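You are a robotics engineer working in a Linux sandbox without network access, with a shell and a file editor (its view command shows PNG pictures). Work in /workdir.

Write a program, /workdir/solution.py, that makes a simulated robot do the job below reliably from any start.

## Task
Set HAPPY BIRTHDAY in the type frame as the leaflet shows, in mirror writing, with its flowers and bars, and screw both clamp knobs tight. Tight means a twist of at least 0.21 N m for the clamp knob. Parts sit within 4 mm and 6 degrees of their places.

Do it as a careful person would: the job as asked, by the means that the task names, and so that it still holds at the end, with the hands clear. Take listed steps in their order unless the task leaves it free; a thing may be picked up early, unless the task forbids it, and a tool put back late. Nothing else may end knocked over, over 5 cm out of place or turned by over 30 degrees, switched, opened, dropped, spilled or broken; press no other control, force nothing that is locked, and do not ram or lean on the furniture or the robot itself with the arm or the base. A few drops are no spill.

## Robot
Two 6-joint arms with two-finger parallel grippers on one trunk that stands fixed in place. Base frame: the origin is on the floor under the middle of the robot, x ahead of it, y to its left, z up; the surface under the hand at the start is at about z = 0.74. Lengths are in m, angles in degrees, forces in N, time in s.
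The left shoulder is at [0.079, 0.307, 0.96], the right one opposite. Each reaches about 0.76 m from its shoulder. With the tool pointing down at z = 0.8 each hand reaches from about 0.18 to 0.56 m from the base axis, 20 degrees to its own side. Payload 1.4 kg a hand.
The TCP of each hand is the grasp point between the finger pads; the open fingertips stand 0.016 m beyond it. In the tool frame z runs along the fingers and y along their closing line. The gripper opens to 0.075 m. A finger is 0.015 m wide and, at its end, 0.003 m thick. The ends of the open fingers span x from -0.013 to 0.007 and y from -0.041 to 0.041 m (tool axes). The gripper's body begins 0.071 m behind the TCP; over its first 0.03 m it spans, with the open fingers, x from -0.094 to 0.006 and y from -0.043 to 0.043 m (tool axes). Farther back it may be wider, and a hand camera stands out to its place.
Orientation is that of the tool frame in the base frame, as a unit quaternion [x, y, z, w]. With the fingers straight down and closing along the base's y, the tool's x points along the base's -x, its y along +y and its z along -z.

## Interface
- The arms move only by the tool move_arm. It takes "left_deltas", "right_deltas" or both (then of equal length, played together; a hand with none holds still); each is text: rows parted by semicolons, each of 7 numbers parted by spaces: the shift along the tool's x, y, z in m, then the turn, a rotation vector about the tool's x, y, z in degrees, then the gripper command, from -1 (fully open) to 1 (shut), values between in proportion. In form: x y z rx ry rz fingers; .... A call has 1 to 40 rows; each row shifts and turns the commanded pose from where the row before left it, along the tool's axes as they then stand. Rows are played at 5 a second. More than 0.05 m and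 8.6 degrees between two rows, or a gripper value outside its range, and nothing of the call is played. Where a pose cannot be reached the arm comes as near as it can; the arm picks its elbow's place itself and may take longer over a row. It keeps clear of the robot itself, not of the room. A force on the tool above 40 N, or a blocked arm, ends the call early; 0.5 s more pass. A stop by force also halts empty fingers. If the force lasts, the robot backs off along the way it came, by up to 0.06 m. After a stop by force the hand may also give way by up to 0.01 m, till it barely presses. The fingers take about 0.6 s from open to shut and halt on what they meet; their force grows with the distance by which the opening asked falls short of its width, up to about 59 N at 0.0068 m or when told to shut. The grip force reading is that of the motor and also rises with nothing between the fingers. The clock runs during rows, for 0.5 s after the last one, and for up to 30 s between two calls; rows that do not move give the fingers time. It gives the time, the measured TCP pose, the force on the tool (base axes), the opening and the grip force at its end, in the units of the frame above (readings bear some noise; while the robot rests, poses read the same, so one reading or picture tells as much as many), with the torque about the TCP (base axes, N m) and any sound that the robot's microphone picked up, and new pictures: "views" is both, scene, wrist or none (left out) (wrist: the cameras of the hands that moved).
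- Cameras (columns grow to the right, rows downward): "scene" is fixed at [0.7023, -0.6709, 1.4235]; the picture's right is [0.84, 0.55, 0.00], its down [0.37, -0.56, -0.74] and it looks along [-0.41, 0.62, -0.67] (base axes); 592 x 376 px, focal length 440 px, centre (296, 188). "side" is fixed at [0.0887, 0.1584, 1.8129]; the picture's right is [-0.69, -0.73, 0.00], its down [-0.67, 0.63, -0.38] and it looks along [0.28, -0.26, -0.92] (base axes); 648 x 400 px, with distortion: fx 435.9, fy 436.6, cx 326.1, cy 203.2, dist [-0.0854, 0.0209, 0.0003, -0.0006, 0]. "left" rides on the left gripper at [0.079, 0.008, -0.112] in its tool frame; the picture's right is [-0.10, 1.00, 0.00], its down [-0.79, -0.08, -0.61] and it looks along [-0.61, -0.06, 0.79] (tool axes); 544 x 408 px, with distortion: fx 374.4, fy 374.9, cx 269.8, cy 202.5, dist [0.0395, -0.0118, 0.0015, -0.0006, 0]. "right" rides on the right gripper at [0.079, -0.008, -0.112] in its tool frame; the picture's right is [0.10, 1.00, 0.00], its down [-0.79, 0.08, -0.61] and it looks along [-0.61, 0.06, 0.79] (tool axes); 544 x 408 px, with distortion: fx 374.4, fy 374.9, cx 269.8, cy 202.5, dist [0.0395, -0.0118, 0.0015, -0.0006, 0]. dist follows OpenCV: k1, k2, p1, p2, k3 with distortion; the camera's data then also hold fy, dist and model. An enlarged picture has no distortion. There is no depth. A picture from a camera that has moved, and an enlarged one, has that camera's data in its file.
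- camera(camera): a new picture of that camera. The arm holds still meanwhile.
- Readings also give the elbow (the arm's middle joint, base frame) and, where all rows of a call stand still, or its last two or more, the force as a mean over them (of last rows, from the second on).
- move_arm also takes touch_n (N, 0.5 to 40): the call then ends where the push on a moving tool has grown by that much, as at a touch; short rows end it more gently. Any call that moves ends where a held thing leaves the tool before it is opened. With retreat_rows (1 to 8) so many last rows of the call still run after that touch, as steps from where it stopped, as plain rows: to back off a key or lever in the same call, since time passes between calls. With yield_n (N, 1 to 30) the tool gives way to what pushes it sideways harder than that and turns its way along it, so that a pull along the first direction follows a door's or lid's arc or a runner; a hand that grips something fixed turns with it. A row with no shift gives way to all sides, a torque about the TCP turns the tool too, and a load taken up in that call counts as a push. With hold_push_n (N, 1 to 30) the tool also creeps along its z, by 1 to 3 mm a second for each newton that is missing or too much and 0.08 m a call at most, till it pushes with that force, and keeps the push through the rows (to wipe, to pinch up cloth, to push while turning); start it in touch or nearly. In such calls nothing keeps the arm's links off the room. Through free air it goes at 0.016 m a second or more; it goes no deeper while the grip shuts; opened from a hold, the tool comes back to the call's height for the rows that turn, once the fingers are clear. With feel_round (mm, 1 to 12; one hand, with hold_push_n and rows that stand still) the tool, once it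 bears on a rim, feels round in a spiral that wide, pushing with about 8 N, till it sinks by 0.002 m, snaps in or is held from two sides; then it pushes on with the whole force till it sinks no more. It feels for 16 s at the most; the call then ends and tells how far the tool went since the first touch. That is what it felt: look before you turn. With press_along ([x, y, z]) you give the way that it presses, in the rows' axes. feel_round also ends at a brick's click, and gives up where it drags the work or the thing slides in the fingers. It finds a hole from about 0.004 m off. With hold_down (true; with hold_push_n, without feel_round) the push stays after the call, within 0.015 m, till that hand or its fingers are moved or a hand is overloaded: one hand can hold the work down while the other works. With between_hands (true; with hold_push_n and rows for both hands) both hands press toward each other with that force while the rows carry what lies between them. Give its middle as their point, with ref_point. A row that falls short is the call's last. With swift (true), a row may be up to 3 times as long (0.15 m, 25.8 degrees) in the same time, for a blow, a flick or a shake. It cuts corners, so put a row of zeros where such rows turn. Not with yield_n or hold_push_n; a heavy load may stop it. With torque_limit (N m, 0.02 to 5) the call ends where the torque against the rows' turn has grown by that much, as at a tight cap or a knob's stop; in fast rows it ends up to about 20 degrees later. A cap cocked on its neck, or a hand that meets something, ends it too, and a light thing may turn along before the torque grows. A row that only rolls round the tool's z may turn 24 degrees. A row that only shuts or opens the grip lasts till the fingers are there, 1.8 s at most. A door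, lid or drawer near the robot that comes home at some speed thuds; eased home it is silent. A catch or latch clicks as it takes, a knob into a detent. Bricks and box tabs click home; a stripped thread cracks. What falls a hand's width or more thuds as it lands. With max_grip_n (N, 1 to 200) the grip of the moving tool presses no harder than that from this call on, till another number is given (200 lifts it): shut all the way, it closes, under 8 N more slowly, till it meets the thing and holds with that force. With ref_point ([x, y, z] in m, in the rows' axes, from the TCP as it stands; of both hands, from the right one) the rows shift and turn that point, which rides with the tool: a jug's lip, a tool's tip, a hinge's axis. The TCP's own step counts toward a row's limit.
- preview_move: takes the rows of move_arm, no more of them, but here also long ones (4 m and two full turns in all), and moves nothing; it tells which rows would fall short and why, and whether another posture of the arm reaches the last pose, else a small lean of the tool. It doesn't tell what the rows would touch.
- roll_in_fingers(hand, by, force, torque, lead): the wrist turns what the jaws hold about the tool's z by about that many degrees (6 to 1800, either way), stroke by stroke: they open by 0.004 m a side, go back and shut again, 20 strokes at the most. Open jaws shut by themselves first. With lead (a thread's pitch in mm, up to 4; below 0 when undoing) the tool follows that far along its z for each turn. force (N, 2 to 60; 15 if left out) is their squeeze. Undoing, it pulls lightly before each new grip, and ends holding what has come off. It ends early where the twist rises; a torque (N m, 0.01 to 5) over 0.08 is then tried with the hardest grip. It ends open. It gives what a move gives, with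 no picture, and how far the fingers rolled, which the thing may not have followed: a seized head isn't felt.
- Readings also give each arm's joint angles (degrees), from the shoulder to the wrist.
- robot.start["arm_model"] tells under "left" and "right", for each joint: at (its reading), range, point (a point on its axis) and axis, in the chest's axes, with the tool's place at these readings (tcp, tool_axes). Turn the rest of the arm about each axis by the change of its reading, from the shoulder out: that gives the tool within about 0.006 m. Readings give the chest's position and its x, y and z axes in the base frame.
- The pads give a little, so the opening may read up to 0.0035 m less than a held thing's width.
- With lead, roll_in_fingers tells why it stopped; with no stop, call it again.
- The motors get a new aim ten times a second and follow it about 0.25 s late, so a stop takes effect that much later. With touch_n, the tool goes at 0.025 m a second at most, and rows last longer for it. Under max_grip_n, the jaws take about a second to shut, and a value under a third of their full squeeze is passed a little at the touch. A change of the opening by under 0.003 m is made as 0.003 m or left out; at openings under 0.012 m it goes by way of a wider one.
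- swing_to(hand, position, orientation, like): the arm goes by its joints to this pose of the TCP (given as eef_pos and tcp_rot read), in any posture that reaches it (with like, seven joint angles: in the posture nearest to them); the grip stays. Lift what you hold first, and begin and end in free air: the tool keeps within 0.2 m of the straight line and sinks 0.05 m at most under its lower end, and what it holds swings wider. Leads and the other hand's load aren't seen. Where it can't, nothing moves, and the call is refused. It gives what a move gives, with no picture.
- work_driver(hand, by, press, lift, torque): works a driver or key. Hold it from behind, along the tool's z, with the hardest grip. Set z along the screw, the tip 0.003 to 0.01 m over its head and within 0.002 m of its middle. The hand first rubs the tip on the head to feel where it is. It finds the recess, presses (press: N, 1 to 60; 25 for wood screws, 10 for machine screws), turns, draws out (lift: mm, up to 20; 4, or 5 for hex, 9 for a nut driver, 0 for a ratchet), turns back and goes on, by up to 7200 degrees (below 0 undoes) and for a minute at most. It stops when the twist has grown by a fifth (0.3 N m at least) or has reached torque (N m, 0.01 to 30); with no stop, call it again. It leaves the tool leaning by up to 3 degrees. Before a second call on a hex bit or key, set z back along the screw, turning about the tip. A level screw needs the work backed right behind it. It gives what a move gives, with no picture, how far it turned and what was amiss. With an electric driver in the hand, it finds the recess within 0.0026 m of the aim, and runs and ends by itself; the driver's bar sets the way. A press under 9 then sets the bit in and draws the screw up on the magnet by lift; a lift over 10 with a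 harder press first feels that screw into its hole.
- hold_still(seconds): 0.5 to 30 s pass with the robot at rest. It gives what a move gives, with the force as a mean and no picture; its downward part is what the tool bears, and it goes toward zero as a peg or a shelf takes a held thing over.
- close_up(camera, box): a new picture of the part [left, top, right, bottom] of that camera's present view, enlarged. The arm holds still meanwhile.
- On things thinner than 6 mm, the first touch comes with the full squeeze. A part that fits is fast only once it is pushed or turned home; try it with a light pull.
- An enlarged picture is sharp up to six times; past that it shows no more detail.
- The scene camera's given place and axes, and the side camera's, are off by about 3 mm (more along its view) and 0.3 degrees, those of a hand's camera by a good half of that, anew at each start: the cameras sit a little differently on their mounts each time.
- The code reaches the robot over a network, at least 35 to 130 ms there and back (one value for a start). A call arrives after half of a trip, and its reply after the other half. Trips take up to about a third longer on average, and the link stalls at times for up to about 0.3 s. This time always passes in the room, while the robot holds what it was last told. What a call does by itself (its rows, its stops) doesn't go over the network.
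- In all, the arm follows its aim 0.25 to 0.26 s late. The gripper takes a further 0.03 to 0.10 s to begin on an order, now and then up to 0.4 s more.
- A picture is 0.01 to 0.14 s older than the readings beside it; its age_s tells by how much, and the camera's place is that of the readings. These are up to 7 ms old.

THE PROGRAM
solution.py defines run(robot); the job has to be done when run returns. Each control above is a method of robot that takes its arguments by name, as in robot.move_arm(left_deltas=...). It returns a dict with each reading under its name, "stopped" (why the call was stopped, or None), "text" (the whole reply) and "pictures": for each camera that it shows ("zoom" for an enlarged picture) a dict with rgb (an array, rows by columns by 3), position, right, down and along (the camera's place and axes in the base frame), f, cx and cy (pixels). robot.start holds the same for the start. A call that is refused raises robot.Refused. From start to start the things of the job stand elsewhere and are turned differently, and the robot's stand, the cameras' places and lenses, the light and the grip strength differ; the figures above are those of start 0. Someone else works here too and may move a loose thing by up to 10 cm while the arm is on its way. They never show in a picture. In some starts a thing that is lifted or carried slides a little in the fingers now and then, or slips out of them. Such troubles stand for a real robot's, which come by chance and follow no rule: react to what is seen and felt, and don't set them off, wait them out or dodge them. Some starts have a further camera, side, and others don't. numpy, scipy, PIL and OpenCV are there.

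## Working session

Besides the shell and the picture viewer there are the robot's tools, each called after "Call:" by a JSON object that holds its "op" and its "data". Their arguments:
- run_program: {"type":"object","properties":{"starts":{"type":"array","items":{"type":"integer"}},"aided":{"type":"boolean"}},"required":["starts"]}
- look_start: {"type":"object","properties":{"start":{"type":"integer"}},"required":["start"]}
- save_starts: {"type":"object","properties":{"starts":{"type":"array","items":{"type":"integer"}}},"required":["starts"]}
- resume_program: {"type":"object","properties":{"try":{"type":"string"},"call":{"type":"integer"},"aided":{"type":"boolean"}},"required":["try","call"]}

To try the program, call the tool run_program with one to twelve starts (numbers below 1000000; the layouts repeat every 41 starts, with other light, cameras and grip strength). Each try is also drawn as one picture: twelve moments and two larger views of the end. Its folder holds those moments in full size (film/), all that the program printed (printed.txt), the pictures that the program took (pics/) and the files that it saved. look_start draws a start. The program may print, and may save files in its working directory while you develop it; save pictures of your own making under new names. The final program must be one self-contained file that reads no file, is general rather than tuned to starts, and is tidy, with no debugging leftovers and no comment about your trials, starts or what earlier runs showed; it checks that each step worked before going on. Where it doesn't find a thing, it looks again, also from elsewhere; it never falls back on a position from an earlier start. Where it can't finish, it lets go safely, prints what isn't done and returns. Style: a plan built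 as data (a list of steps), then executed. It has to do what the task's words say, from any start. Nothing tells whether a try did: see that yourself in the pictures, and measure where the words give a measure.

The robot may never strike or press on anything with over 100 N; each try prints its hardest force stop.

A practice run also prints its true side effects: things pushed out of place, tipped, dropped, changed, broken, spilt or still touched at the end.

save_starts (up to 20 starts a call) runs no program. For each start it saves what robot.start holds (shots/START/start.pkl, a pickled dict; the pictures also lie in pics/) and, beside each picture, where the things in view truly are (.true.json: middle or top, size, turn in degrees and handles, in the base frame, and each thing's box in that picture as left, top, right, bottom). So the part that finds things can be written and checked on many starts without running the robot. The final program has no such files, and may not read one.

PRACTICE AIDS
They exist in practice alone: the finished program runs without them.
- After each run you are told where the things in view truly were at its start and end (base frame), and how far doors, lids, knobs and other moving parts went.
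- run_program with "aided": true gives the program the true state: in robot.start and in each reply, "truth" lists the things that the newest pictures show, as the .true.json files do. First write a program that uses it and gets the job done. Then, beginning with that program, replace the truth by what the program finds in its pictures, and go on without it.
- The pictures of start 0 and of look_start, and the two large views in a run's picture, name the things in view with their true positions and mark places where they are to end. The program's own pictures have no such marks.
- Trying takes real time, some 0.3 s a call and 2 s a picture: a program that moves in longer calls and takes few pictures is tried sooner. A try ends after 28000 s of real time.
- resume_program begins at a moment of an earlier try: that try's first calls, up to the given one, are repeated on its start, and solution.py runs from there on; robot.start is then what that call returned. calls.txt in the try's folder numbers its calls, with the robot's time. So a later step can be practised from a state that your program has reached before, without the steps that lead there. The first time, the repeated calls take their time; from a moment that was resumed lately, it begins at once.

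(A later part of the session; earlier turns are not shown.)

```bash
cd /workdir; cat src/c_vision.py
```

```text
# ---------------------------------------------------------------- pictures

def camera_pose(picture):
    return pose(np.array([picture[axis] for axis in ('right', 'down', 'along')]).T, picture['position'])


class View:
    """A picture without distortion. T is the camera's pose; free marks the pixels that show the room."""

    def __init__(self, picture, hand):
        self.hand, self.rgb, self.f = hand, picture['rgb'], picture['f']
        self.centre = np.array([picture['cx'], picture['cy']]) - 0.5
        self.size = self.rgb.shape[1::-1]
        self.free = np.ones(self.rgb.shape[:2], np.uint8)
        if picture.get('dist') is not None:
            square = np.array([[self.f, 0, self.centre[0]], [0, self.f, self.centre[1]], [0, 0, 1]])
            lens = square.copy()
            lens[1, 1] = picture['fy']
            maps = cv2.initUndistortRectifyMap(lens, np.array(picture['dist'], float), None, square, self.size, cv2.CV_32FC1)
            self.rgb = cv2.remap(self.rgb, *maps, cv2.INTER_CUBIC, borderMode=cv2.BORDER_REPLICATE)
            self.free = cv2.remap(self.free, *maps, cv2.INTER_NEAREST)
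        self.T = self.colour = self.tone = self.things = None

    @property
    def eye(self):
        return self.T[:3, 3]

    def balance(self, grey):
        """Express the colours in terms of the table's."""
        self.colour = cv2.GaussianBlur(self.rgb.astype(np.float32), (0, 0), 0.7) / np.float32(grey)
        self.tone = cv2.transform(self.colour, np.float32([[1, 0, -1], [1 / 3, 1 / 3, 1 / 3]]))

    def pixels(self, points):
        c = apply(inv(self.T), points)
        return self.centre + self.f * c[..., :2] / np.maximum(c[..., 2:], 1e-3)

    def on_plane(self, pixels, z):
        rays = np.c_[(pixels - self.centre) / self.f, np.ones(len(pixels))] @ self.T[:3, :3].T
        return self.eye + rays * ((z - self.eye[2]) / np.minimum(rays[:, 2], -1e-3))[:, None]

    @staticmethod
    def sample(image, pixels):
        n = pixels.size // 2
        maps = np.resize(np.clip(pixels, -9, 3e4).astype(np.float32), (n // 256 + 1, 256, 2))
        return cv2.remap(image, maps, None, cv2.INTER_LINEAR).reshape(maps.size // 2, -1)[:n].reshape(pixels.shape[:-1] + image.shape[2:])

    def shows(self, points):
        return self.sample(self.free, self.pixels(points)) > 0

    def detail(self, points):
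        """Pixels to the millimetre on a level surface at these points, in the worse direction."""
        sight = self.eye - points
        return self.f * MM * sight[..., 2] / (sight ** 2).sum(-1)

    def cover(self, corners):
        cv2.fillConvexPoly(self.free, cv2.convexHull(np.clip(self.pixels(corners), -1e4, 1e4).astype(np.int32)), 0)

    def from_above(self, z, step, least_detail):
        """The plane at height z as a map (rows along x): its points, their colours, and where it is seen."""
        coarse = grid(*[np.arange(a, b, 0.01) for a, b in WORK_AREA.T], [z])
        coarse = coarse[self.shows(coarse) & (self.detail(coarse) > least_detail)]
        if len(coarse) < 4:
            return None
        xs, ys = [np.arange(a - 0.02, b + 0.02, step) for a, b in zip(coarse.min(0)[:2], coarse.max(0))]
        points = grid(xs, ys, [z]).reshape(len(xs), len(ys), 3)
        pixels = self.pixels(points)
        blur = 0.4 * step / MM * np.median(self.detail(coarse))
        return points, self.sample(cv2.GaussianBlur(self.colour, (0, 0), blur), pixels), self.sample(self.free, pixels) > 0


@dataclass
class Fit:
    """A pose found from edges. For a small nudge d its cost is d.info.d - 2 pull.d.

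    shown is the share of the edges, or of the letter's, that lay in view, and share that of these which were found;
    telling is the same for the edges that tell most: a block's letter, or those across a bar.
    """
    T: np.ndarray
    info: np.ndarray
    pull: np.ndarray
    shown: float
    share: float
    telling: float
    count: int


LEGIBLE = np.sin(35 * DEG)


def seen_edges(view, shape, T, others):
    """The shape's edge points that the view shows (points, strides, outward directions, looks), and their share."""
    E, eye = shape.edges, apply(inv(T), view.eye)
    sight = unit(eye - E[:, :3])
    a, b = (sight * E[:, 6:9]).sum(1), (sight * E[:, 9:12]).sum(1)
    near = np.minimum(a, b)
    look = np.where(near <= 0, E[:, 12], np.where(near > 0.15, E[:, 13], NONE))
    look[(look == INK) & (unit(eye - shape.middle)[2] < LEGIBLE)] = NONE
    keep = np.flatnonzero((np.maximum(a, b) > 0) & (look != NONE))
    keep = keep[~shape.solids.hide(E[keep, :3], eye, -0.2 * MM)]
    points = apply(T, E[keep, :3])
    shown = view.shows(points) & ~others.hide(points, view.eye, 1.5 * MM)
    share, keep = max(shown.mean(), shown[look[keep] == INK].sum() / max((look[keep] == INK).sum(), 12)), keep[shown]
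    return E[keep, :3], E[keep, 3:6], E[keep, 6:9] + E[keep, 9:12], look[keep], share


def edge_profiles(view, edges, T, reach):
    """Edge strength across each edge point, the edges' normals, and pixels moved for a nudge of T."""
    R = T[:3, :3]
    arms, strides, outward, look = edges[0] @ R.T, edges[1] @ R.T, edges[2] @ R.T, edges[3][:, None]
    points = arms + T[:3, 3]
    at = view.pixels(points)
    along = view.pixels(points + strides / 2) - view.pixels(points - strides / 2)
    normal = unit(along[:, ::-1] * [1, -1] + 1e-9)
    normal *= np.where(((view.pixels(points + 1e-4 * outward) - at) * normal).sum(1) < 0, -1, 1)[:, None]
    lanes = at[:, None] + np.array([-.3, -.1, .1, .3])[:, None] * along[:, None]
    spots = lanes[:, :, None] + np.arange(-reach - 1, reach + 2)[:, None] * normal[:, None, None]
    tone, free = view.sample(view.tone, spots).mean(1), view.sample(view.free, spots).min(1)
    warm, light = np.moveaxis(tone[:, 2:] - tone[:, :-2], -1, 0)
    strength = np.where(look == WARM, -3 * warm, np.where(look == INK, light, np.hypot(light, 2 * warm)))
    strength = np.maximum(strength, 0) / np.maximum(tone[..., 1].mean(1, keepdims=True), 0.15) * free[:, 2:] * free[:, :-2]
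    c = apply(inv(view.T), points)
    rate = (view.f / c[:, 2:] * np.c_[normal, -(normal * c[:, :2]).sum(1) / c[:, 2]]) @ view.T[:3, :3].T
    return strength, normal, np.c_[rate, np.cross(arms, rate)]


def nearest_peaks(strength, expected, width):
    reach = strength.shape[1] // 2
    a, b, c = strength[:, :-2], strength[:, 1:-1], strength[:, 2:]
    places = np.arange(1 - reach, reach) + 0.5 * (a - c) / np.minimum(a - 2 * b + c, -1e-6)
    trust = ((b >= c) & (b > a) & (a > 0) & (c > 0)) * b / (b + 0.12) * np.exp(-0.5 * ((places - expected[:, None]) / width) ** 2)
    best = np.arange(len(strength)), trust.argmax(1)
    return np.where(trust[best] > 0, places[best], 0), trust[best]


def fit_edges(view, shape, T, doubt, play, others):
    """Slide a shape onto the picture's edges from T, whose covariance is doubt, seeking as far as play."""
    stiffness, moved = np.linalg.inv(doubt), np.zeros(6)
    first = int(np.clip(2 + play * view.f / np.linalg.norm(apply(T, shape.middle) - view.eye), 5, 24))
    for reach, widths in ((first, (first / 4 + 1, 3, 2)), (6, (2, 1.5)), (4, (1.5, 1.2))):
        edges = seen_edges(view, shape, T, others)
        if len(edges[0]) < 12:
            return None
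        strength, normal, J = edge_profiles(view, edges, T, reach)
        expected = np.zeros(len(J))
        if not moved.any():
            slides = grid(*[np.arange(1 - reach, reach)] * 2)
            slides = slides[np.hypot(*slides.T) < reach]
            hits = (strength / (strength + 0.12))[np.arange(len(J)), np.rint(slides @ normal.T).astype(int) + reach]
            expected = normal @ slides[(hits.mean(1) - 0.05 * (slides ** 2).sum(1) / reach ** 2).argmax()]
        for width in widths:
            found, trust = nearest_peaks(strength, expected, width)
            info = J.T @ (J * trust[:, None]) / 2
            d = np.linalg.solve(info + stiffness, J.T @ (trust * found) / 2 - stiffness @ moved)
            expected = J @ d
        T, moved = nudge(T, d), moved + d
    good = (trust > 0.2) & (abs(found - expected) < 1.2)
    ink = edges[3] == INK
    share = min(part.mean() for part in (good, good[ink], good[~ink]) if len(part) >= 12)
    telling = good[ink if shape.letter else abs(unit(edges[1])[:, 0]) < 0.5]
    return Fit(T, info, J.T @ (trust * (found - expected)) / 2, edges[4], share, telling.sum() / max(len(telling), 20), good.sum())


# ---------------------------------------------------------------- finding things in a picture

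CELL, PATCH, TURNS = 1.25 * MM, 32, 36


def glyph_templates():
    """For each letter and turn: the ink's pattern and the block's top, as flat pictures."""
    patterns, tops = [], []
    for kind, k in itertools.product(WIDTH, range(TURNS)):
        R, pair = rot(2 * np.pi * k / TURNS * Z)[:2, :2], []
        for loops in (glyph(kind), [rectangle(WIDTH[kind], DEPTH)]):
            fine = np.zeros((4 * PATCH, 4 * PATCH), np.float32)
            cv2.fillPoly(fine, [np.rint((p @ R.T)[:, ::-1] / CELL * 4 + 2 * PATCH - 0.5).astype(np.int32) for p in loops], 1)
            pair.append(cv2.GaussianBlur(cv2.resize(fine, (PATCH, PATCH), interpolation=cv2.INTER_AREA), (0, 0), 0.5).ravel())
        ink, top = pair
        pattern = top * ((ink * top).sum() / top.sum() - ink)
        patterns.append(pattern / np.sqrt((pattern ** 2 / np.maximum(top, 1e-6)).sum()))
        tops.append(top)
    return np.array(patterns).T, np.array(tops).T


PATTERNS, TOPS = glyph_templates()


def summits(image, level, apart):
    best = cv2.dilate(image, np.ones((apart, apart), np.uint8))
    cells = np.argwhere((image == best) & (image > level))
    return cells[np.argsort(-image[tuple(cells.T)])][:40]


def tints(colour):
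    """Brightness, and how much of the colour is redness and yellowness."""
    red, green, blue = np.moveaxis(colour, -1, 0)
    light = (red + green + blue) / 3
    return light, (red - green) / (light + 0.1), (green - blue) / (light + 0.1)


def find_small_things(view, wanted):
    """Guesses at blocks and knobs: for each spot, a list of (score, kind, pose), best first."""
    above = view.from_above(TABLE + WOOD + 1.5 * MM, CELL, 0.45)
    if above is None:
        return []
    points, colour, seen = above
    light, red, yellow = tints(colour)
    ink = cv2.GaussianBlur(np.clip(np.minimum(red - yellow, red), 0, 0.25) * seen * (light < 1.1), (0, 0), 5)
    brass = cv2.GaussianBlur(np.clip(yellow - 0.3, 0, 0.3) * seen, (0, 0), 6)
    guesses = []
    for cell in summits(brass, 0.12, 21):
        x, y, _ = view.on_plane(view.pixels(points[tuple(cell)][None]), TABLE + 0.6 * KNOB_TOP)[0]
        if wanted(points[tuple(cell)]):
            guesses.append([(0.75, 'knob', flat(x, y, 0))])
    slack = 5
    padded = np.pad(np.log(colour[..., 1] + 0.1), PATCH // 2 + slack, 'edge')
    for i, j in summits(ink, 0.03, 13):
        if not wanted(points[i, j]):
            continue
        window = padded[i:i + PATCH + 2 * slack, j:j + PATCH + 2 * slack]
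        patches = np.lib.stride_tricks.sliding_window_view(window, (PATCH, PATCH)).reshape(-1, PATCH ** 2)
        scatter = patches ** 2 @ TOPS - (patches @ TOPS) ** 2 / TOPS.sum(0)
        scores = (patches @ PATTERNS / np.sqrt(scatter + 0.01 * TOPS.sum(0))).T.reshape(len(WIDTH), TURNS, 2 * slack + 1, -1)
        options = []
        for kind, table in zip(WIDTH, scores):
            k, a, b = np.unravel_index(table.argmax(), table.shape)
            x, y = points[i, j, :2] + (np.array([a, b]) - slack - 0.5) * CELL
            options.append((table.max(), kind, flat(x, y, 2 * np.pi * k / TURNS)))
        guesses.append(sorted(options, key=lambda option: -option[0])[:3])
    return sorted(guesses, key=lambda options: -options[0][0])


def find_rectangles(view, z, outlines, turns, warm, wanted):
    """Poses at which rectangles of these sizes about one centre best match the edges at height z."""
    step = 2 * MM
    above = view.from_above(TABLE + z, step, 0.4)
    if above is None:
        return []
    points, colour, seen = above
    light, red, yellow = tints(colour)
    image = 2 * red if warm else np.dstack([np.log(light + 0.1), 2 * (red + yellow)])
    seen = cv2.erode((seen & wanted(points.reshape(-1, 3)).reshape(seen.shape)).astype(np.uint8), np.ones((3, 3)))
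    slopes = [(cv2.Sobel(image, -1, 1 - axis, axis, scale=0.25).T * seen.T).T for axis in (1, 0)]
    n, peaks = int(np.hypot(*seen.shape)), []
    for yaw in turns:
        R = rot(yaw * Z)[:2, :2]
        origin = np.array(seen.shape) / 2 - R @ [n / 2, n / 2]
        warp = np.c_[R[::-1, ::-1], origin[::-1]]
        score = 0
        for axis in (0, 1):
            across = cv2.warpAffine(slopes[0] * np.float32(R[0, axis]) + slopes[1] * np.float32(R[1, axis]), warp, (n, n),
                                    flags=cv2.INTER_LINEAR | cv2.WARP_INVERSE_MAP)
            across = cv2.blur(across, (7, 1) if axis == 0 else (1, 7))
            for size, sign in itertools.product(outlines, (-1, 1)):
                edge = np.maximum(sign * across, 0) if warm else np.hypot(across[..., 0], across[..., 1])
                span = round(size[1 - axis] / step) | 1
                side = cv2.blur(edge / (edge + 0.1), (span, 1) if axis == 0 else (1, span))
                score = score + np.roll(np.sqrt(size[1 - axis] * (side + 1e-3)), sign * round(size[axis] / 2 / step), axis)
        for cell in summits(score.astype(np.float32), 0.6 * score.max(), 25)[:6]:
            peaks.append((score[tuple(cell)], flat(*(points[0, 0, :2] + (R @ cell + origin) * step), yaw)))
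    kept = []
    for _, T in sorted(peaks, key=lambda peak: -peak[0]):
        if len(kept) < 8 and all(np.linalg.norm(T[:3, 3] - K[:3, 3]) > 0.02 for K in kept):
            kept.append(T)
    return kept


def find_leaflet(view, frame):
    """The match and pose of the leaflet's foot, sought behind the frame by its pattern of drawings."""
    spots = grid(np.arange(8, 420, 14), np.arange(36, 297, 14))
    shade = np.zeros(len(spots))
    panels = [(18 + 100 * c, 52 + 88 * r, 102 + 100 * c, 114 + 88 * r, 0.5) for r, c in itertools.product(range(3), range(4))][:9]
    for left, top, right, bottom, dark in panels + [(15, 44, 104, 107, 1), (132, 212, 237, 288, 1), (290, 218, 373, 286, 1)]:
        shade[((spots > (left, top)) & (spots < (right, bottom))).all(1)] = dark
    up = LEAFLET[1] - spots[:, 1] * MM
    sheet = np.c_[up * np.sin(LEAFLET_LEAN), LEAFLET[0] / 2 - spots[:, 0] * MM, 0.006 + up * np.cos(LEAFLET_LEAN)]
    light = cv2.GaussianBlur(view.tone[..., 1], (0, 0), 5 * MM * view.f / np.linalg.norm(view.eye - frame[:3, 3]))
    best = (0.0, flat(frame[0, 3] + 0.22, frame[1, 3], 0))
    for scale in (1, 0.25):
        centre = best[1]
        slides = grid(np.arange(-8, 9) * 0.01 * scale, np.arange(-12, 13) * 0.012 * scale, [0])
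        for yaw in np.arange(-6, 7) * 2.5 * DEG * scale:
            T = nudge(centre, np.r_[0, 0, 0, yaw * Z])
            pixels = view.pixels(apply(T, sheet) + slides[:, None])
            seen = view.sample(view.free, pixels).astype(np.float32)
            a, b = [seen * (v - ((seen * v).sum(1) / (seen.sum(1) + 1))[:, None]) for v in (view.sample(light, pixels), -shade)]
            match = (a * b).sum(1) / np.sqrt((a * a).sum(1) * (b * b).sum(1) + 1e-6) * seen.mean(1) ** 0.3
            if match.max() > best[0]:
                best = (match.max(), shift(slides[match.argmax()]) @ T)
    return best


# ---------------------------------------------------------------- finding a thing that lies anyhow

BARE, IRON, STEEL, MAPLE, INKED, CHERRY, BRASS = range(7)
MATERIAL = {'frame': IRON, 'clamp': STEEL, 'bar': CHERRY, 'knob': BRASS, **dict.fromkeys(WIDTH, MAPLE)}
# For each material: the means and scatters of its log brightness, redness and yellowness.
COLOURS = np.float32([[0, 0, 0, .22, .012, .015], [-.55, .03, -.03, .45, .02, .035], [-.1, .04, 0, .35, .025, .05],
                      [-.35, .18, .2, .35, .035, .045], [-1, .28, 0, .3, .06, .055], [-.65, .41, .21, .3, .06, .045],
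                      [-.65, .31, .54, .45, .08, .1]])


def sketch(view, kind, T):
    """The materials that a thing at T shows: a patch of the picture, and the slices where it lies."""
    shape = SHAPES[kind]
    groups = shape.hulls + shape.letter
    pixels = np.clip(view.pixels(apply(T, np.vstack(groups))), -3e3, 3e3)
    low, high = [np.clip(p, 0, view.size).astype(int) for p in (pixels.min(0), pixels.max(0) + 2)]
    patch = np.zeros((high - low)[::-1], np.uint8)
    groups = np.split(np.rint(4 * (pixels - low)).astype(np.int32), np.cumsum([len(g) for g in groups])[:-1])
    n, half = len(shape.hulls), len(shape.letter) // 2
    layers = [([cv2.convexHull(g)], MATERIAL[kind]) for g in groups[:n]] + [(groups[n:n + half], INKED), (groups[n + half:], INKED)]
    for loops, material in layers[::1 if (view.eye - T[:3, 3]) @ T[:3, 2] > WOOD else -1]:
        if loops and patch.size:
            cv2.fillPoly(patch, loops, material, shift=2)
    return patch, (slice(low[1], high[1]), slice(low[0], high[0]))


class Witness:
    """A view, and for each pixel and material, how much better that explains its colour than the known things do."""

    def __init__(self, view, things, easel):
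        self.view, self.room = view, Solids.join(thing.solids for thing in things)
        light, red, yellow = tints(view.colour)
        misfit = (((np.dstack([np.log(light + 0.05), red, yellow])[:, :, None] - COLOURS[:, :3]) / COLOURS[:, 3:]) ** 2).sum(-1)
        odds = (1 + misfit / 5) ** -4 / COLOURS[:, 3:].prod(1)
        self.chance = odds / odds.sum(-1, keepdims=True)
        expected = np.zeros(light.shape, np.uint8)
        for thing in sorted(things, key=lambda t: (t.kind != 'frame', -np.linalg.norm(t.middle - view.eye))):
            patch, where = sketch(view, thing.kind, thing.T)
            expected[where] = np.where(patch > 0, patch, expected[where])
        self.expected = expected[..., None] == np.arange(len(COLOURS))
        self.easel = easel

    def signs(self, kind, points):
        """How much of the picture round each point has the thing's colours with nothing known to account for them; nan if unseen."""
        view, materials = self.view, [MATERIAL[kind]] + [INKED] * (kind in WIDTH)
        near = cv2.dilate(self.expected[..., materials].astype(np.uint8), np.ones((5, 5))).reshape(*view.free.shape, -1)
        odd = cv2.GaussianBlur((self.chance[..., materials] * (1 - near)).sum(-1) * view.free, (0, 0), 5 * MM * view.f / (view.eye[2] - TABLE))
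        shown = view.shows(points) & (view.detail(points) > 0.5) & ~self.easel.hide(points, view.eye, 0.012)
        return np.where(shown, view.sample(odd, view.pixels(points)), np.nan)

    def gains(self, centre, radius):
        """What each material would gain at each pixel, per unit of area, for a thing of this size about centre."""
        view = self.view
        pixels = grid(*[np.arange(0, n, 2) for n in view.size[::-1]])[:, ::-1]
        points = view.on_plane(pixels, centre[2] + 4 * MM)
        clear = np.linalg.norm(points - centre, axis=1) < 2 * radius + 0.04
        clear[clear] = ~self.room.hide(points[clear], view.eye, -MM) & ~self.easel.hide(points[clear], view.eye, 0)
        clear = cv2.resize(clear.reshape(-1, view.size[0] // 2).astype(np.uint8), view.size) * view.free
        gains = (self.chance - (self.chance * self.expected).sum(-1, keepdims=True)) * clear[..., None] * (np.arange(len(COLOURS)) != BARE)
        return cv2.GaussianBlur(np.float32(gains * (np.linalg.norm(view.eye - centre) / view.f) ** 2), (0, 0), 0.8)


def climb(score, T, middle, steps):
    """Nudge a pose about its middle by ever smaller steps while that raises its score."""
    best = score(T)
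    for size in (1, 0.5, 0.25, 0.12):
        before = -np.inf
        while best > before:
            before = best
            for step in [*steps, *-steps]:
                trial = nudge(T @ shift(middle), size * step) @ shift(-middle)
                best, T = max((best, T), (score(trial), trial), key=lambda entry: entry[0])
    return best, T


def find_pose(witnesses, kind, centre, floor):
    """The pose near centre that best explains the views, and whether the thing lies flat on the floor in it."""
    shape, room = SHAPES[kind], witnesses[-1].room
    room = Solids(body for body in room.bodies if (body @ [*centre, 1]).max() < 2 * shape.radius + 0.02)
    gains, rim = [w.gains(centre, shape.radius) for w in witnesses], np.vstack([shape.edges[::5, :3], shape.middle])

    def score(T):
        points = apply(T, rim)
        sunk = max(0, -room.gap(points).min() - MM, TABLE - points[:, 2].min())
        patches = [(gain, *sketch(w.view, kind, T)) for w, gain in zip(witnesses, gains)]
        return np.mean([np.take_along_axis(gain[where], patch[..., None], 2).sum() for gain, patch, where in patches]) - 3 * sunk ** 2

    def steps(T, axes):
        along = [[*T[:3, 0] * 0.02, 0, 0, 0]] * int(shape.radius > 0.05)
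        return np.vstack([np.diag(spread(4, min(14, 6 * MM / shape.radius / DEG)))[axes], *along])

    def best_of(poses, n):
        return sorted(poses, key=score, reverse=True)[:n]

    yaws = np.arange(0, 360, 8 if shape.radius > 0.05 else 20) * DEG
    starts = [T for _, R in attitudes(kind) for T in best_of([flat(*centre[:2], yaw, floor) @ lying(kind, R) for yaw in yaws], 3)]
    flats = sorted((climb(score, T, shape.middle, steps(T, [0, 1, 5])) for T in starts), key=lambda entry: -entry[0])
    starts = best_of([pose(R, centre - R @ shape.middle) for R in Rotation.random(600, random_state=0).as_matrix()], 8)
    frees = [climb(score, T, shape.middle, steps(T, range(6))) for T in starts + [T for _, T in flats[:3]]]
    T = max(frees, key=lambda entry: entry[0])[1]
    starts = best_of([T @ shift(shape.middle) @ pose(R) @ shift(-shape.middle) for R in Rotation.create_group('O').as_matrix()], 5)
    free, T = max((climb(score, T, shape.middle, steps(T, range(6))) for T in starts), key=lambda entry: entry[0])
    find_pose.note = [round(s * 1e6) for s, _ in flats[:6]], round(free * 1e6)
    return (flats[0][1], True) if flats[0][0] > 0.93 * free else (T, False)
```

```bash
cd /workdir; cat src/d_world.py
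```

```text
# ---------------------------------------------------------------- what is where

MOUNT, ZERO, FLEX, LASH, LENS, LOCAL = range(6)
ARM_DOUBT = np.array([spread(3, 1), np.array([1.5, 1.5, 2, 2.5, 2.5, 3]) * DEG, np.array([0, .06, .06, .3, .3, .3]) * DEG,
                      np.full(6, 0.05 * DEG), spread(1.7, 0.2), np.full(6, 0.08 * DEG)])
PLAY = np.array([0.17, 0.05, 0.04, 0.09, 0.1, 0.07]) * DEG
LYING_FLAT = np.r_[20 * MM, 20 * MM, 0.15 * MM, 0.15 * DEG, 0.15 * DEG, 30 * DEG]
ROWS = ('*HAPPY*', 'BIRTHDAY')
STOCK = Counter(''.join(ROWS), bar=2, clamp=1, knob=2)
LEAST_SHARE = {'frame': 0.45, 'clamp': 0.55, 'bar': 0.65, 'knob': 0.5, **dict.fromkeys(WIDTH, 0.6)}
WEIGHT = {'bar': 0.3, 'knob': 0.5, 'clamp': 1.5}
GATE, TABLE_FRONT = 35, 0.235


@dataclass(eq=False)
class Thing:
    kind: str
    T: np.ndarray
    merit: float = 0.0
    missed: int = 0
    placed: bool = False
    place: np.ndarray = None
    failures: tuple = ()

    @property
    def sure(self):
        return self.placed or (self.merit > LEAST_SHARE[self.kind] + 0.08 and not self.missed)

    @property
    def shape(self):
        return SHAPES[self.kind]

    @property
    def middle(self):
        return apply(self.T, self.shape.middle)

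    @property
    def solids(self):
        return self.shape.solids.at(self.T)


def likenesses(kind, T, near):
    """Of the poses in which a thing at T looks the same, the one most like near."""
    if kind == 'knob':
        return T @ turn(heading(inv(T) @ near) * Z)
    return T @ turn(np.pi * Z) if kind in TWO_WAYS and T[:3, 0] @ near[:3, 0] < 0 else T


def convincing(kind, fit, least_shown, hemmed_in=False):
    """Whether a fit shows the thing. Among other wood, a block shows little but its letter."""
    return (fit is not None and (fit.share > LEAST_SHARE[kind] or (hemmed_in and kind in WIDTH and fit.telling > 0.72))
            and fit.shown > least_shown and fit.count >= 15)


class World:
    """A Kalman filter over the poses of the things and the errors of the arms and their cameras."""

    def __init__(self):
        self.cov, self.slots, self.errors = np.zeros((0, 0)), {}, {}
        self.things, self.frame, self.easel, self.grey, self.joints = [], None, Solids([]), {}, {}
        self.frame_guess, self.found_at, self.held = None, [], dict.fromkeys(SIDE)
        for hand in SIDE:
            self.errors[hand] = np.zeros((6, 6))
            self.errors[hand][LASH] = PLAY
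            self.renew(hand, ARM_DOUBT.ravel())

    def renew(self, key, doubt):
        """Forget how sure the filter was about key."""
        if key not in self.slots:
            self.slots[key] = len(self.cov) + np.arange(len(doubt))
            self.cov = np.pad(self.cov, (0, len(doubt)))
        i = self.slots[key]
        self.cov[i], self.cov[:, i] = 0, 0
        self.cov[i, i] = doubt ** 2

    def add(self, thing, doubt=LYING_FLAT):
        if thing not in self.things:
            self.things.append(thing)
        self.renew(thing, doubt)
        return thing

    def remove(self, thing):
        if thing not in self.things:
            return
        self.things.remove(thing)
        gone = self.slots.pop(thing)
        self.cov = np.delete(np.delete(self.cov, gone, 0), gone, 1)
        self.slots = {key: i - 6 * (i[0] > gone[0]) for key, i in self.slots.items()}

    def loosen(self, thing, mm, degrees):
        i = self.slots[thing][[0, 1, 5]]
        self.cov[i, i] += np.array([mm * MM, mm * MM, degrees * DEG]) ** 2

    def loose(self, kind):
        return [thing for thing in self.things if thing.kind == kind and thing.sure and not thing.placed]

    def lacking(self):
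        return STOCK - Counter(thing.kind for thing in [*self.things, *self.held.values()] if thing and thing.sure)

    def in_frame(self, T):
        return inv(self.frame.T) @ T

    def load(self, hand):
        return WEIGHT.get(self.held[hand].kind, 0.1) if self.held[hand] else 0.0

    def solids(self, without=(), near=None, within=0.0):
        return Solids.join([self.easel] + [thing.solids for thing in self.things if thing not in without and (
            near is None or np.linalg.norm(thing.T[:2, 3] - near[:2]) < within + thing.shape.radius)])

    @property
    def cruise(self):
        """The height at which the hand and its load pass over everything on the table."""
        return max([TABLE + STUD_TOP] + [apply(thing.T, thing.shape.corners)[:, 2].max() for thing in self.things]) + 14 * MM

    def floor(self, p):
        inside = self.frame is not None and (abs(apply(inv(self.frame.T), p)[:2]) < INSIDE).all()
        return TABLE + BED * inside

    # The arms as they truly stand.

    def note_joints(self, hand, q, lash):
        if hand in self.joints:
            moved = abs(q - self.joints[hand][0])
            keep = np.exp(-moved.max() / (15 * DEG)) * np.where(moved > 0.15 * DEG, 0.85, 0.99)
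            i = self.slots[hand].reshape(6, 6)[LOCAL]
            self.errors[hand][LOCAL] *= keep
            self.cov[i] *= keep[:, None]
            self.cov[:, i] *= keep
            self.cov[i, i] += ARM_DOUBT[LOCAL] ** 2 * (1 - keep ** 2)
        self.joints[hand] = q, lash

    def mount(self, hand):
        return nudge(shift(shoulder(hand)), self.errors[hand][MOUNT]) @ shift(-shoulder(hand))

    def bends(self, hand, q, lash):
        e = self.errors[hand]
        return e[ZERO] + e[FLEX] * weight_torques(hand, q, self.load(hand)) - e[LASH] * lash + e[LOCAL]

    def angles(self, hand):
        q, lash = self.joints[hand]
        return q + self.bends(hand, q, lash)

    def tool(self, hand):
        return self.mount(hand) @ fk(hand, self.angles(hand))

    def angles_for(self, hand, T):
        return ik(hand, inv(self.mount(hand)) @ T)

    def strain(self, hand, T):
        q = self.angles_for(hand, T)
        read = q - self.errors[hand][ZERO]
        gap = stand_gap(fk(hand, read))
        cost = strain(read) + (np.maximum(0, 0.025 - gap) / 0.007) ** 2
        return np.where((q[..., 2] > BEND + 12 * DEG) & (gap > 0.004), cost, np.inf)

    def lens(self, hand):
        return nudge(HAND_CAMERA[hand], self.errors[hand][LENS])

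    def aim(self, view):
        """Give the view its camera's pose; return how that pose depends on the filter's state."""
        hand = view.hand
        tool, (q, lash) = self.tool(hand), self.joints[hand]
        view.T = tool @ self.lens(hand)
        J = carry(view.eye - tool[:3, 3]) @ jacobian(hand, self.angles(hand))
        return np.hstack([carry(view.eye - shoulder(hand)), J, J * weight_torques(hand, q, self.load(hand)), -J * lash,
                          np.kron(np.eye(2), tool[:3, :3]), J])

    # Learning from pictures.

    def relation(self, view, thing):
        """State indices, their effect on the pose in which the view sees the thing, and that pose's covariance."""
        J = self.aim(view)
        J = np.hstack([np.eye(6), -carry(thing.T[:3, 3] - view.eye) @ J])
        i = np.r_[self.slots[thing], self.slots[view.hand]]
        return i, J, J @ self.cov[np.ix_(i, i)] @ J.T

    def absorb(self, view, thing, fit):
        """Take a fit in, unless it disagrees with what is known."""
        i, J, S = self.relation(view, thing)
        sight, rough = thing.middle - view.eye, {'knob': 3, 'clamp': 2}.get(thing.kind, 1)
        noise = np.diag(spread(0.15 * rough, 0.15 * rough * MM / thing.shape.radius / DEG) ** 2)
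        noise[:3, :3] += np.outer(sight, sight) * (0.15 * rough * MM / thing.shape.radius) ** 2
        r = offset(thing.T, likenesses(thing.kind, fit.T, thing.T))
        r = r + np.linalg.solve(fit.info + np.diag(spread(100, 60) ** -2), fit.pull)
        gain = np.linalg.solve(np.eye(6) + fit.info @ (S + noise), fit.info)
        if r @ gain @ r > GATE:
            return False
        cross = self.cov[:, i] @ J.T
        step = cross @ gain @ r
        self.cov -= cross @ ((gain + gain.T) / 2) @ cross.T
        for key, slot in self.slots.items():
            if isinstance(key, Thing):
                key.T = nudge(key.T, step[slot])
            else:
                self.errors[key] += step[slot].reshape(self.errors[key].shape)
        self.aim(view)
        thing.missed = 0
        if thing.kind not in WIDTH or unit(view.eye - thing.middle)[2] > LEGIBLE:
            thing.merit = max(thing.merit, fit.share * fit.shown * min(1, 0.4 + 0.6 * view.detail(thing.middle)))
        return True

    def balance(self, view):
        """Balance a view's colours on the bare table."""
        pixels = grid(*[np.linspace(4, n - 5, 40) for n in view.size])
        points = view.on_plane(pixels, TABLE)
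        bare = ((points[:, :2] > (0.28, -0.5)) & (points[:, :2] < (0.7, 0.5))).all(1) & (view.sample(view.free, pixels) > 0)
        bare[bare] = ~self.solids().hide(points[bare], view.eye, 5 * MM)
        if bare.sum() > 60 or view.hand not in self.grey:
            self.grey[view.hand] = np.median(view.sample(view.rgb, pixels[bare] if bare.any() else pixels), 0) + 1.0
        view.balance(self.grey[view.hand])

    def around(self, T, kind, without):
        return self.solids(without, T[:3, 3], SHAPES[kind].radius + 0.06)

    def track(self, view, thing, most_play):
        """Fit a known thing near where it is expected; return whether it was there."""
        far = view.detail(thing.middle) < 0.4 and np.linalg.norm(thing.middle - view.eye) > 0.23
        if far or view.shows(apply(thing.T, thing.shape.edges[:, :3])).sum() < 30:
            return False
        S = self.relation(view, thing)[2]
        play = 2.5 * np.sqrt(S.diagonal()[:3].max() + S[5, 5] * thing.shape.radius ** 2)
        if play > most_play:
            return False
        fit = fit_edges(view, thing.shape, thing.T, 2 * S + np.diag(spread(0.4, 0.3 * MM / thing.shape.radius / DEG) ** 2), play,
                        self.around(thing.T, thing.kind, [thing]))
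        least_shown = (0.25 if play < 5 * MM else 0.5) * (0.4 if thing.shape.radius > 0.05 else 1)
        return convincing(thing.kind, fit, least_shown, thing.placed) and self.absorb(view, thing, fit)

    def track_loosely(self, view, things, slots, doubt):
        """The things that can be tracked with this much more doubt about part of the state, which is kept only if there are any."""
        before = self.cov.copy()
        self.cov[slots, slots] += doubt ** 2
        found = {thing for thing in things if self.track(view, thing, 25 * MM)}
        self.cov = self.cov if found else before
        return found

    def fit_freely(self, view, thing):
        """The pose in which the view shows a thing if it need not lie flat; None if it is not there."""
        tilt = min(10 * DEG, 4 * MM / thing.shape.radius)
        doubt = self.relation(view, thing)[2] + np.diag(np.r_[2 * MM, 2 * MM, 4 * MM, tilt, tilt, tilt / 2] ** 2)
        fit = fit_edges(view, thing.shape, thing.T, doubt, 8 * MM, self.around(thing.T, thing.kind, [thing]))
        return fit.T if convincing(thing.kind, fit, 0.3, thing.placed) else None

    def fit_guess(self, view, kind, T, aimed, rivals):
        """Fit a guess that was made for the table's height, with the camera thought to be at aimed."""
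        top = SHAPES[kind].corners[:, 2].max()
        T = view.T @ inv(aimed) @ T
        pixel = view.pixels(apply(T, top * Z)[None])
        floor = self.floor(view.on_plane(pixel, TABLE + BED + top)[0])
        T = flat(*view.on_plane(pixel, floor + top)[0, :2], heading(T), floor)
        play = 4 * MM if kind in WIDTH else 9 * MM
        probe = self.add(Thing(kind, T), np.r_[play / 2, play / 2, LYING_FLAT[2:5], 4 * DEG])
        S = self.relation(view, probe)[2]
        self.remove(probe)
        fit = fit_edges(view, SHAPES[kind], T, S + np.diag(spread(0.5, 0.5) ** 2), play, self.around(T, kind, rivals))
        if fit is not None and kind in LONG:
            fit.share = min(fit.share, fit.telling + 0.1)
        return fit

    def take_guess(self, view, options, aimed, seen, only_known):
        """Fit the best of these (score, kind, pose) guesses at one spot, and match it with a known thing or add it."""
        spot = (view.T @ inv(aimed) @ options[0][2])[:3, 3]
        rivals = [t for t in self.things if t is not self.frame and np.linalg.norm(t.T[:2, 3] - spot[:2]) < 0.018]
        if any(t in seen for t in rivals):
            return
        fits = [(score, kind, self.fit_guess(view, kind, T, aimed, rivals)) for score, kind, T in options
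                if score > max(0.66, options[0][0] - 0.1)]
        fits = [(score + fit.share, kind, fit) for score, kind, fit in fits if convincing(kind, fit, 0.85 if kind in WIDTH else 0.5 if kind in LONG else 0.7)]
        if not fits:
            return
        _, kind, fit = max(fits, key=lambda entry: entry[0])
        spot = fit.T[:3, 3]
        known = [t for t in self.things if t.kind == kind and t not in seen and np.linalg.norm(t.T[:3, 3] - spot) < 0.08]
        thing = next((t for t in sorted(known, key=lambda t: np.linalg.norm(t.T[:3, 3] - spot)) if self.absorb(view, t, fit)), None)
        if thing is None:
            if only_known or (kind in WIDTH and unit(view.eye - spot)[2] < LEGIBLE + 0.05):
                return
            if any(t.placed or (t.kind != kind and t.merit > fit.share and not t.missed) for t in rivals):
                return
            thing = self.add(Thing(kind, flat(*spot[:2], heading(fit.T), self.floor(spot))))
            if not self.absorb(view, thing, fit):
                return self.remove(thing)
            for rival in rivals:
                self.remove(rival)
        seen.add(thing)

    def find_bars(self, view, kind, seen):
        size, aimed = BAR if kind == 'bar' else CLAMP, view.T

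        def wanted(points):
            return ~self.easel.hide(points, view.eye, 0.01) & (self.frame.solids.gap(points - 0.01 * Z) > 0.002)

        for T in find_rectangles(view, 0.7 * size[2], [size[:2]], np.arange(0, 180, 3) * DEG, kind == 'bar', wanted):
            top = apply(T, grid(np.linspace(-0.07, 0.07, 15), [-0.003, 0.003], [0.7 * size[2]]))
            shown = top[view.shows(top) & ~self.easel.hide(top, view.eye, 0.01)]
            if len(shown) < 14 or Solids.join(t.solids for t in self.things if t in seen or t.placed).gap(top).min() < 0:
                continue
            _, red, yellow = tints(view.sample(view.colour, view.pixels(shown)))
            on_table = top[:, 0].min() > self.frame.T[0, 3] - TABLE_FRONT
            if on_table and np.mean(red > 0.2 if kind == 'bar' else (red < 0.2) & (yellow < 0.25)) > 0.8:
                self.take_guess(view, [(0.7, kind, T @ shift(x * MM * X)) for x in (0, -15, 15, -30, 30, -45, 45)], aimed, seen, False)

    def find_frame(self, view):
        """Seek the frame. Its parallel edges also fit a rail's width off, so it is taken only once it wins clearly."""
        def fits(guesses):
            found = [fit_edges(view, SHAPES['frame'], T, np.diag(spread(6, 2) ** 2), 7 * MM, Solids([])) for T in guesses]
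            return sorted((fit for fit in found if fit is not None and fit.shown > 0.45), key=lambda fit: -fit.share)

        outlines, turns = [2 * INSIDE, 2 * (INSIDE + RAIL)], np.arange(-15, 16, 2.5) * DEG
        found = fits(find_rectangles(view, RAIL_TOP, outlines, turns, False, lambda p: abs(p[:, 1]) < 0.4)[:3])
        found = found and fits(found[0].T @ shift(d * RAIL) for d in grid([-1, 0, 1], [-1, 0, 1], [0]))
        if found and found[0].share > 0.6:
            best = found[0]
            self.frame_guess = flat(*best.T[:2, 3], heading(best.T))
            rivals = [fit.share for fit in found if np.linalg.norm(offset(fit.T, best.T)[:2]) > RAIL / 2]
            if best.shown > 0.5 and best.share > 0.14 + max(rivals + [0.62]):
                self.frame = self.add(Thing('frame', self.frame_guess, placed=True))
                if not self.absorb(view, self.frame, best):
                    self.frame = self.remove(self.frame)

    def observe(self, view):
        """Learn from a balanced view; return the things that it showed."""
        seen = set()

        def track_all(most_play):
            for thing in sorted(self.things, key=lambda t: (t is not self.frame, -view.detail(t.middle))):
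                if thing not in seen and self.track(view, thing, most_play):
                    seen.add(thing)

        def wanted(point):
            known = Solids.join(t.solids for t in self.things if t in seen or t.placed)
            return not self.easel.hide(point[None], view.eye, 0.015)[0] and known.gap(point[None] - 0.008 * Z)[0] > 0.002

        track_all(10 * MM)
        if not seen:
            seen |= self.track_loosely(view, self.things, self.slots[view.hand].reshape(6, 6)[LOCAL, 3:5], 0.8 * DEG)
        for only_known in (True, False, False)[len(seen) > 1:]:
            aimed = view.T
            for options in find_small_things(view, wanted):
                self.take_guess(view, options, aimed, seen, only_known)
            track_all(25 * MM)
            if not only_known and np.linalg.norm(offset(aimed, view.T)[3:]) < DEG:
                break
        if self.frame is None:
            self.find_frame(view)
        else:
            self.weed(view, seen)
        return seen

    def weed(self, view, seen):
        """Seek the things that may have been nudged, note those that are gone, seek the long ones anew, and forget what is not there."""
        for thing in [t for t in self.things if seen and t not in seen and t.sure and (t.kind in WIDTH or not t.placed)]:
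            seen |= self.track_loosely(view, [thing], self.slots[thing][[0, 1, 5]], np.array([1, 1, 0.7 / thing.shape.radius]) * 2.5 * MM)
        for thing in [t for t in self.things if t not in seen and not t.placed]:
            top = apply(thing.T, thing.shape.corners[thing.shape.corners[:, 2] > 0.01] * [1.1, 1.1, 1])
            clear = view.shows(top) & ~self.around(thing.T, thing.kind, [thing]).hide(top, view.eye, 0)
            thing.missed += bool(seen) and clear.mean() > 0.8 and view.detail(thing.middle) > 0.9
        for kind in LONG:
            if kind in self.lacking():
                self.find_bars(view, kind, seen)
        for thing in [t for t in self.things if t.missed > 1 or (not t.sure and STOCK[t.kind] and not self.lacking()[t.kind])]:
            self.remove(thing)

    def wood(self, view):
        """Points on the table where the view shows wood or brass."""
        above = view.from_above(TABLE, 5 * MM, 0.15)
        if above is None:
            return np.zeros((0, 3))
        points, colour, seen = above
        _, red, yellow = tints(colour)
        warm = (seen & (red + yellow > 0.28) & (yellow > 0.04) & (red > 0.08)).astype(np.uint8)
        wide = cv2.dilate(cv2.morphologyEx(warm, cv2.MORPH_OPEN, np.ones((12, 12))), np.ones((5, 5)))
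        points = points[cv2.erode(warm, np.ones((2, 2))) > wide]
        return points[~self.easel.hide(points, view.eye, 0.02)]

    def strays(self, sightings):
        """Of the wood seen from each eye, the points that no sure thing accounts for; and the places of the unsure things."""
        known = Solids.join(thing.solids for thing in self.things if thing.sure)
        return np.vstack([points[~known.hide(points, eye, 0.024 * (eye[2] - TABLE))] for eye, points in sightings]
                         + [apply(t.T, t.shape.corners) for t in self.things if not t.sure and self.lacking()[t.kind]])
```

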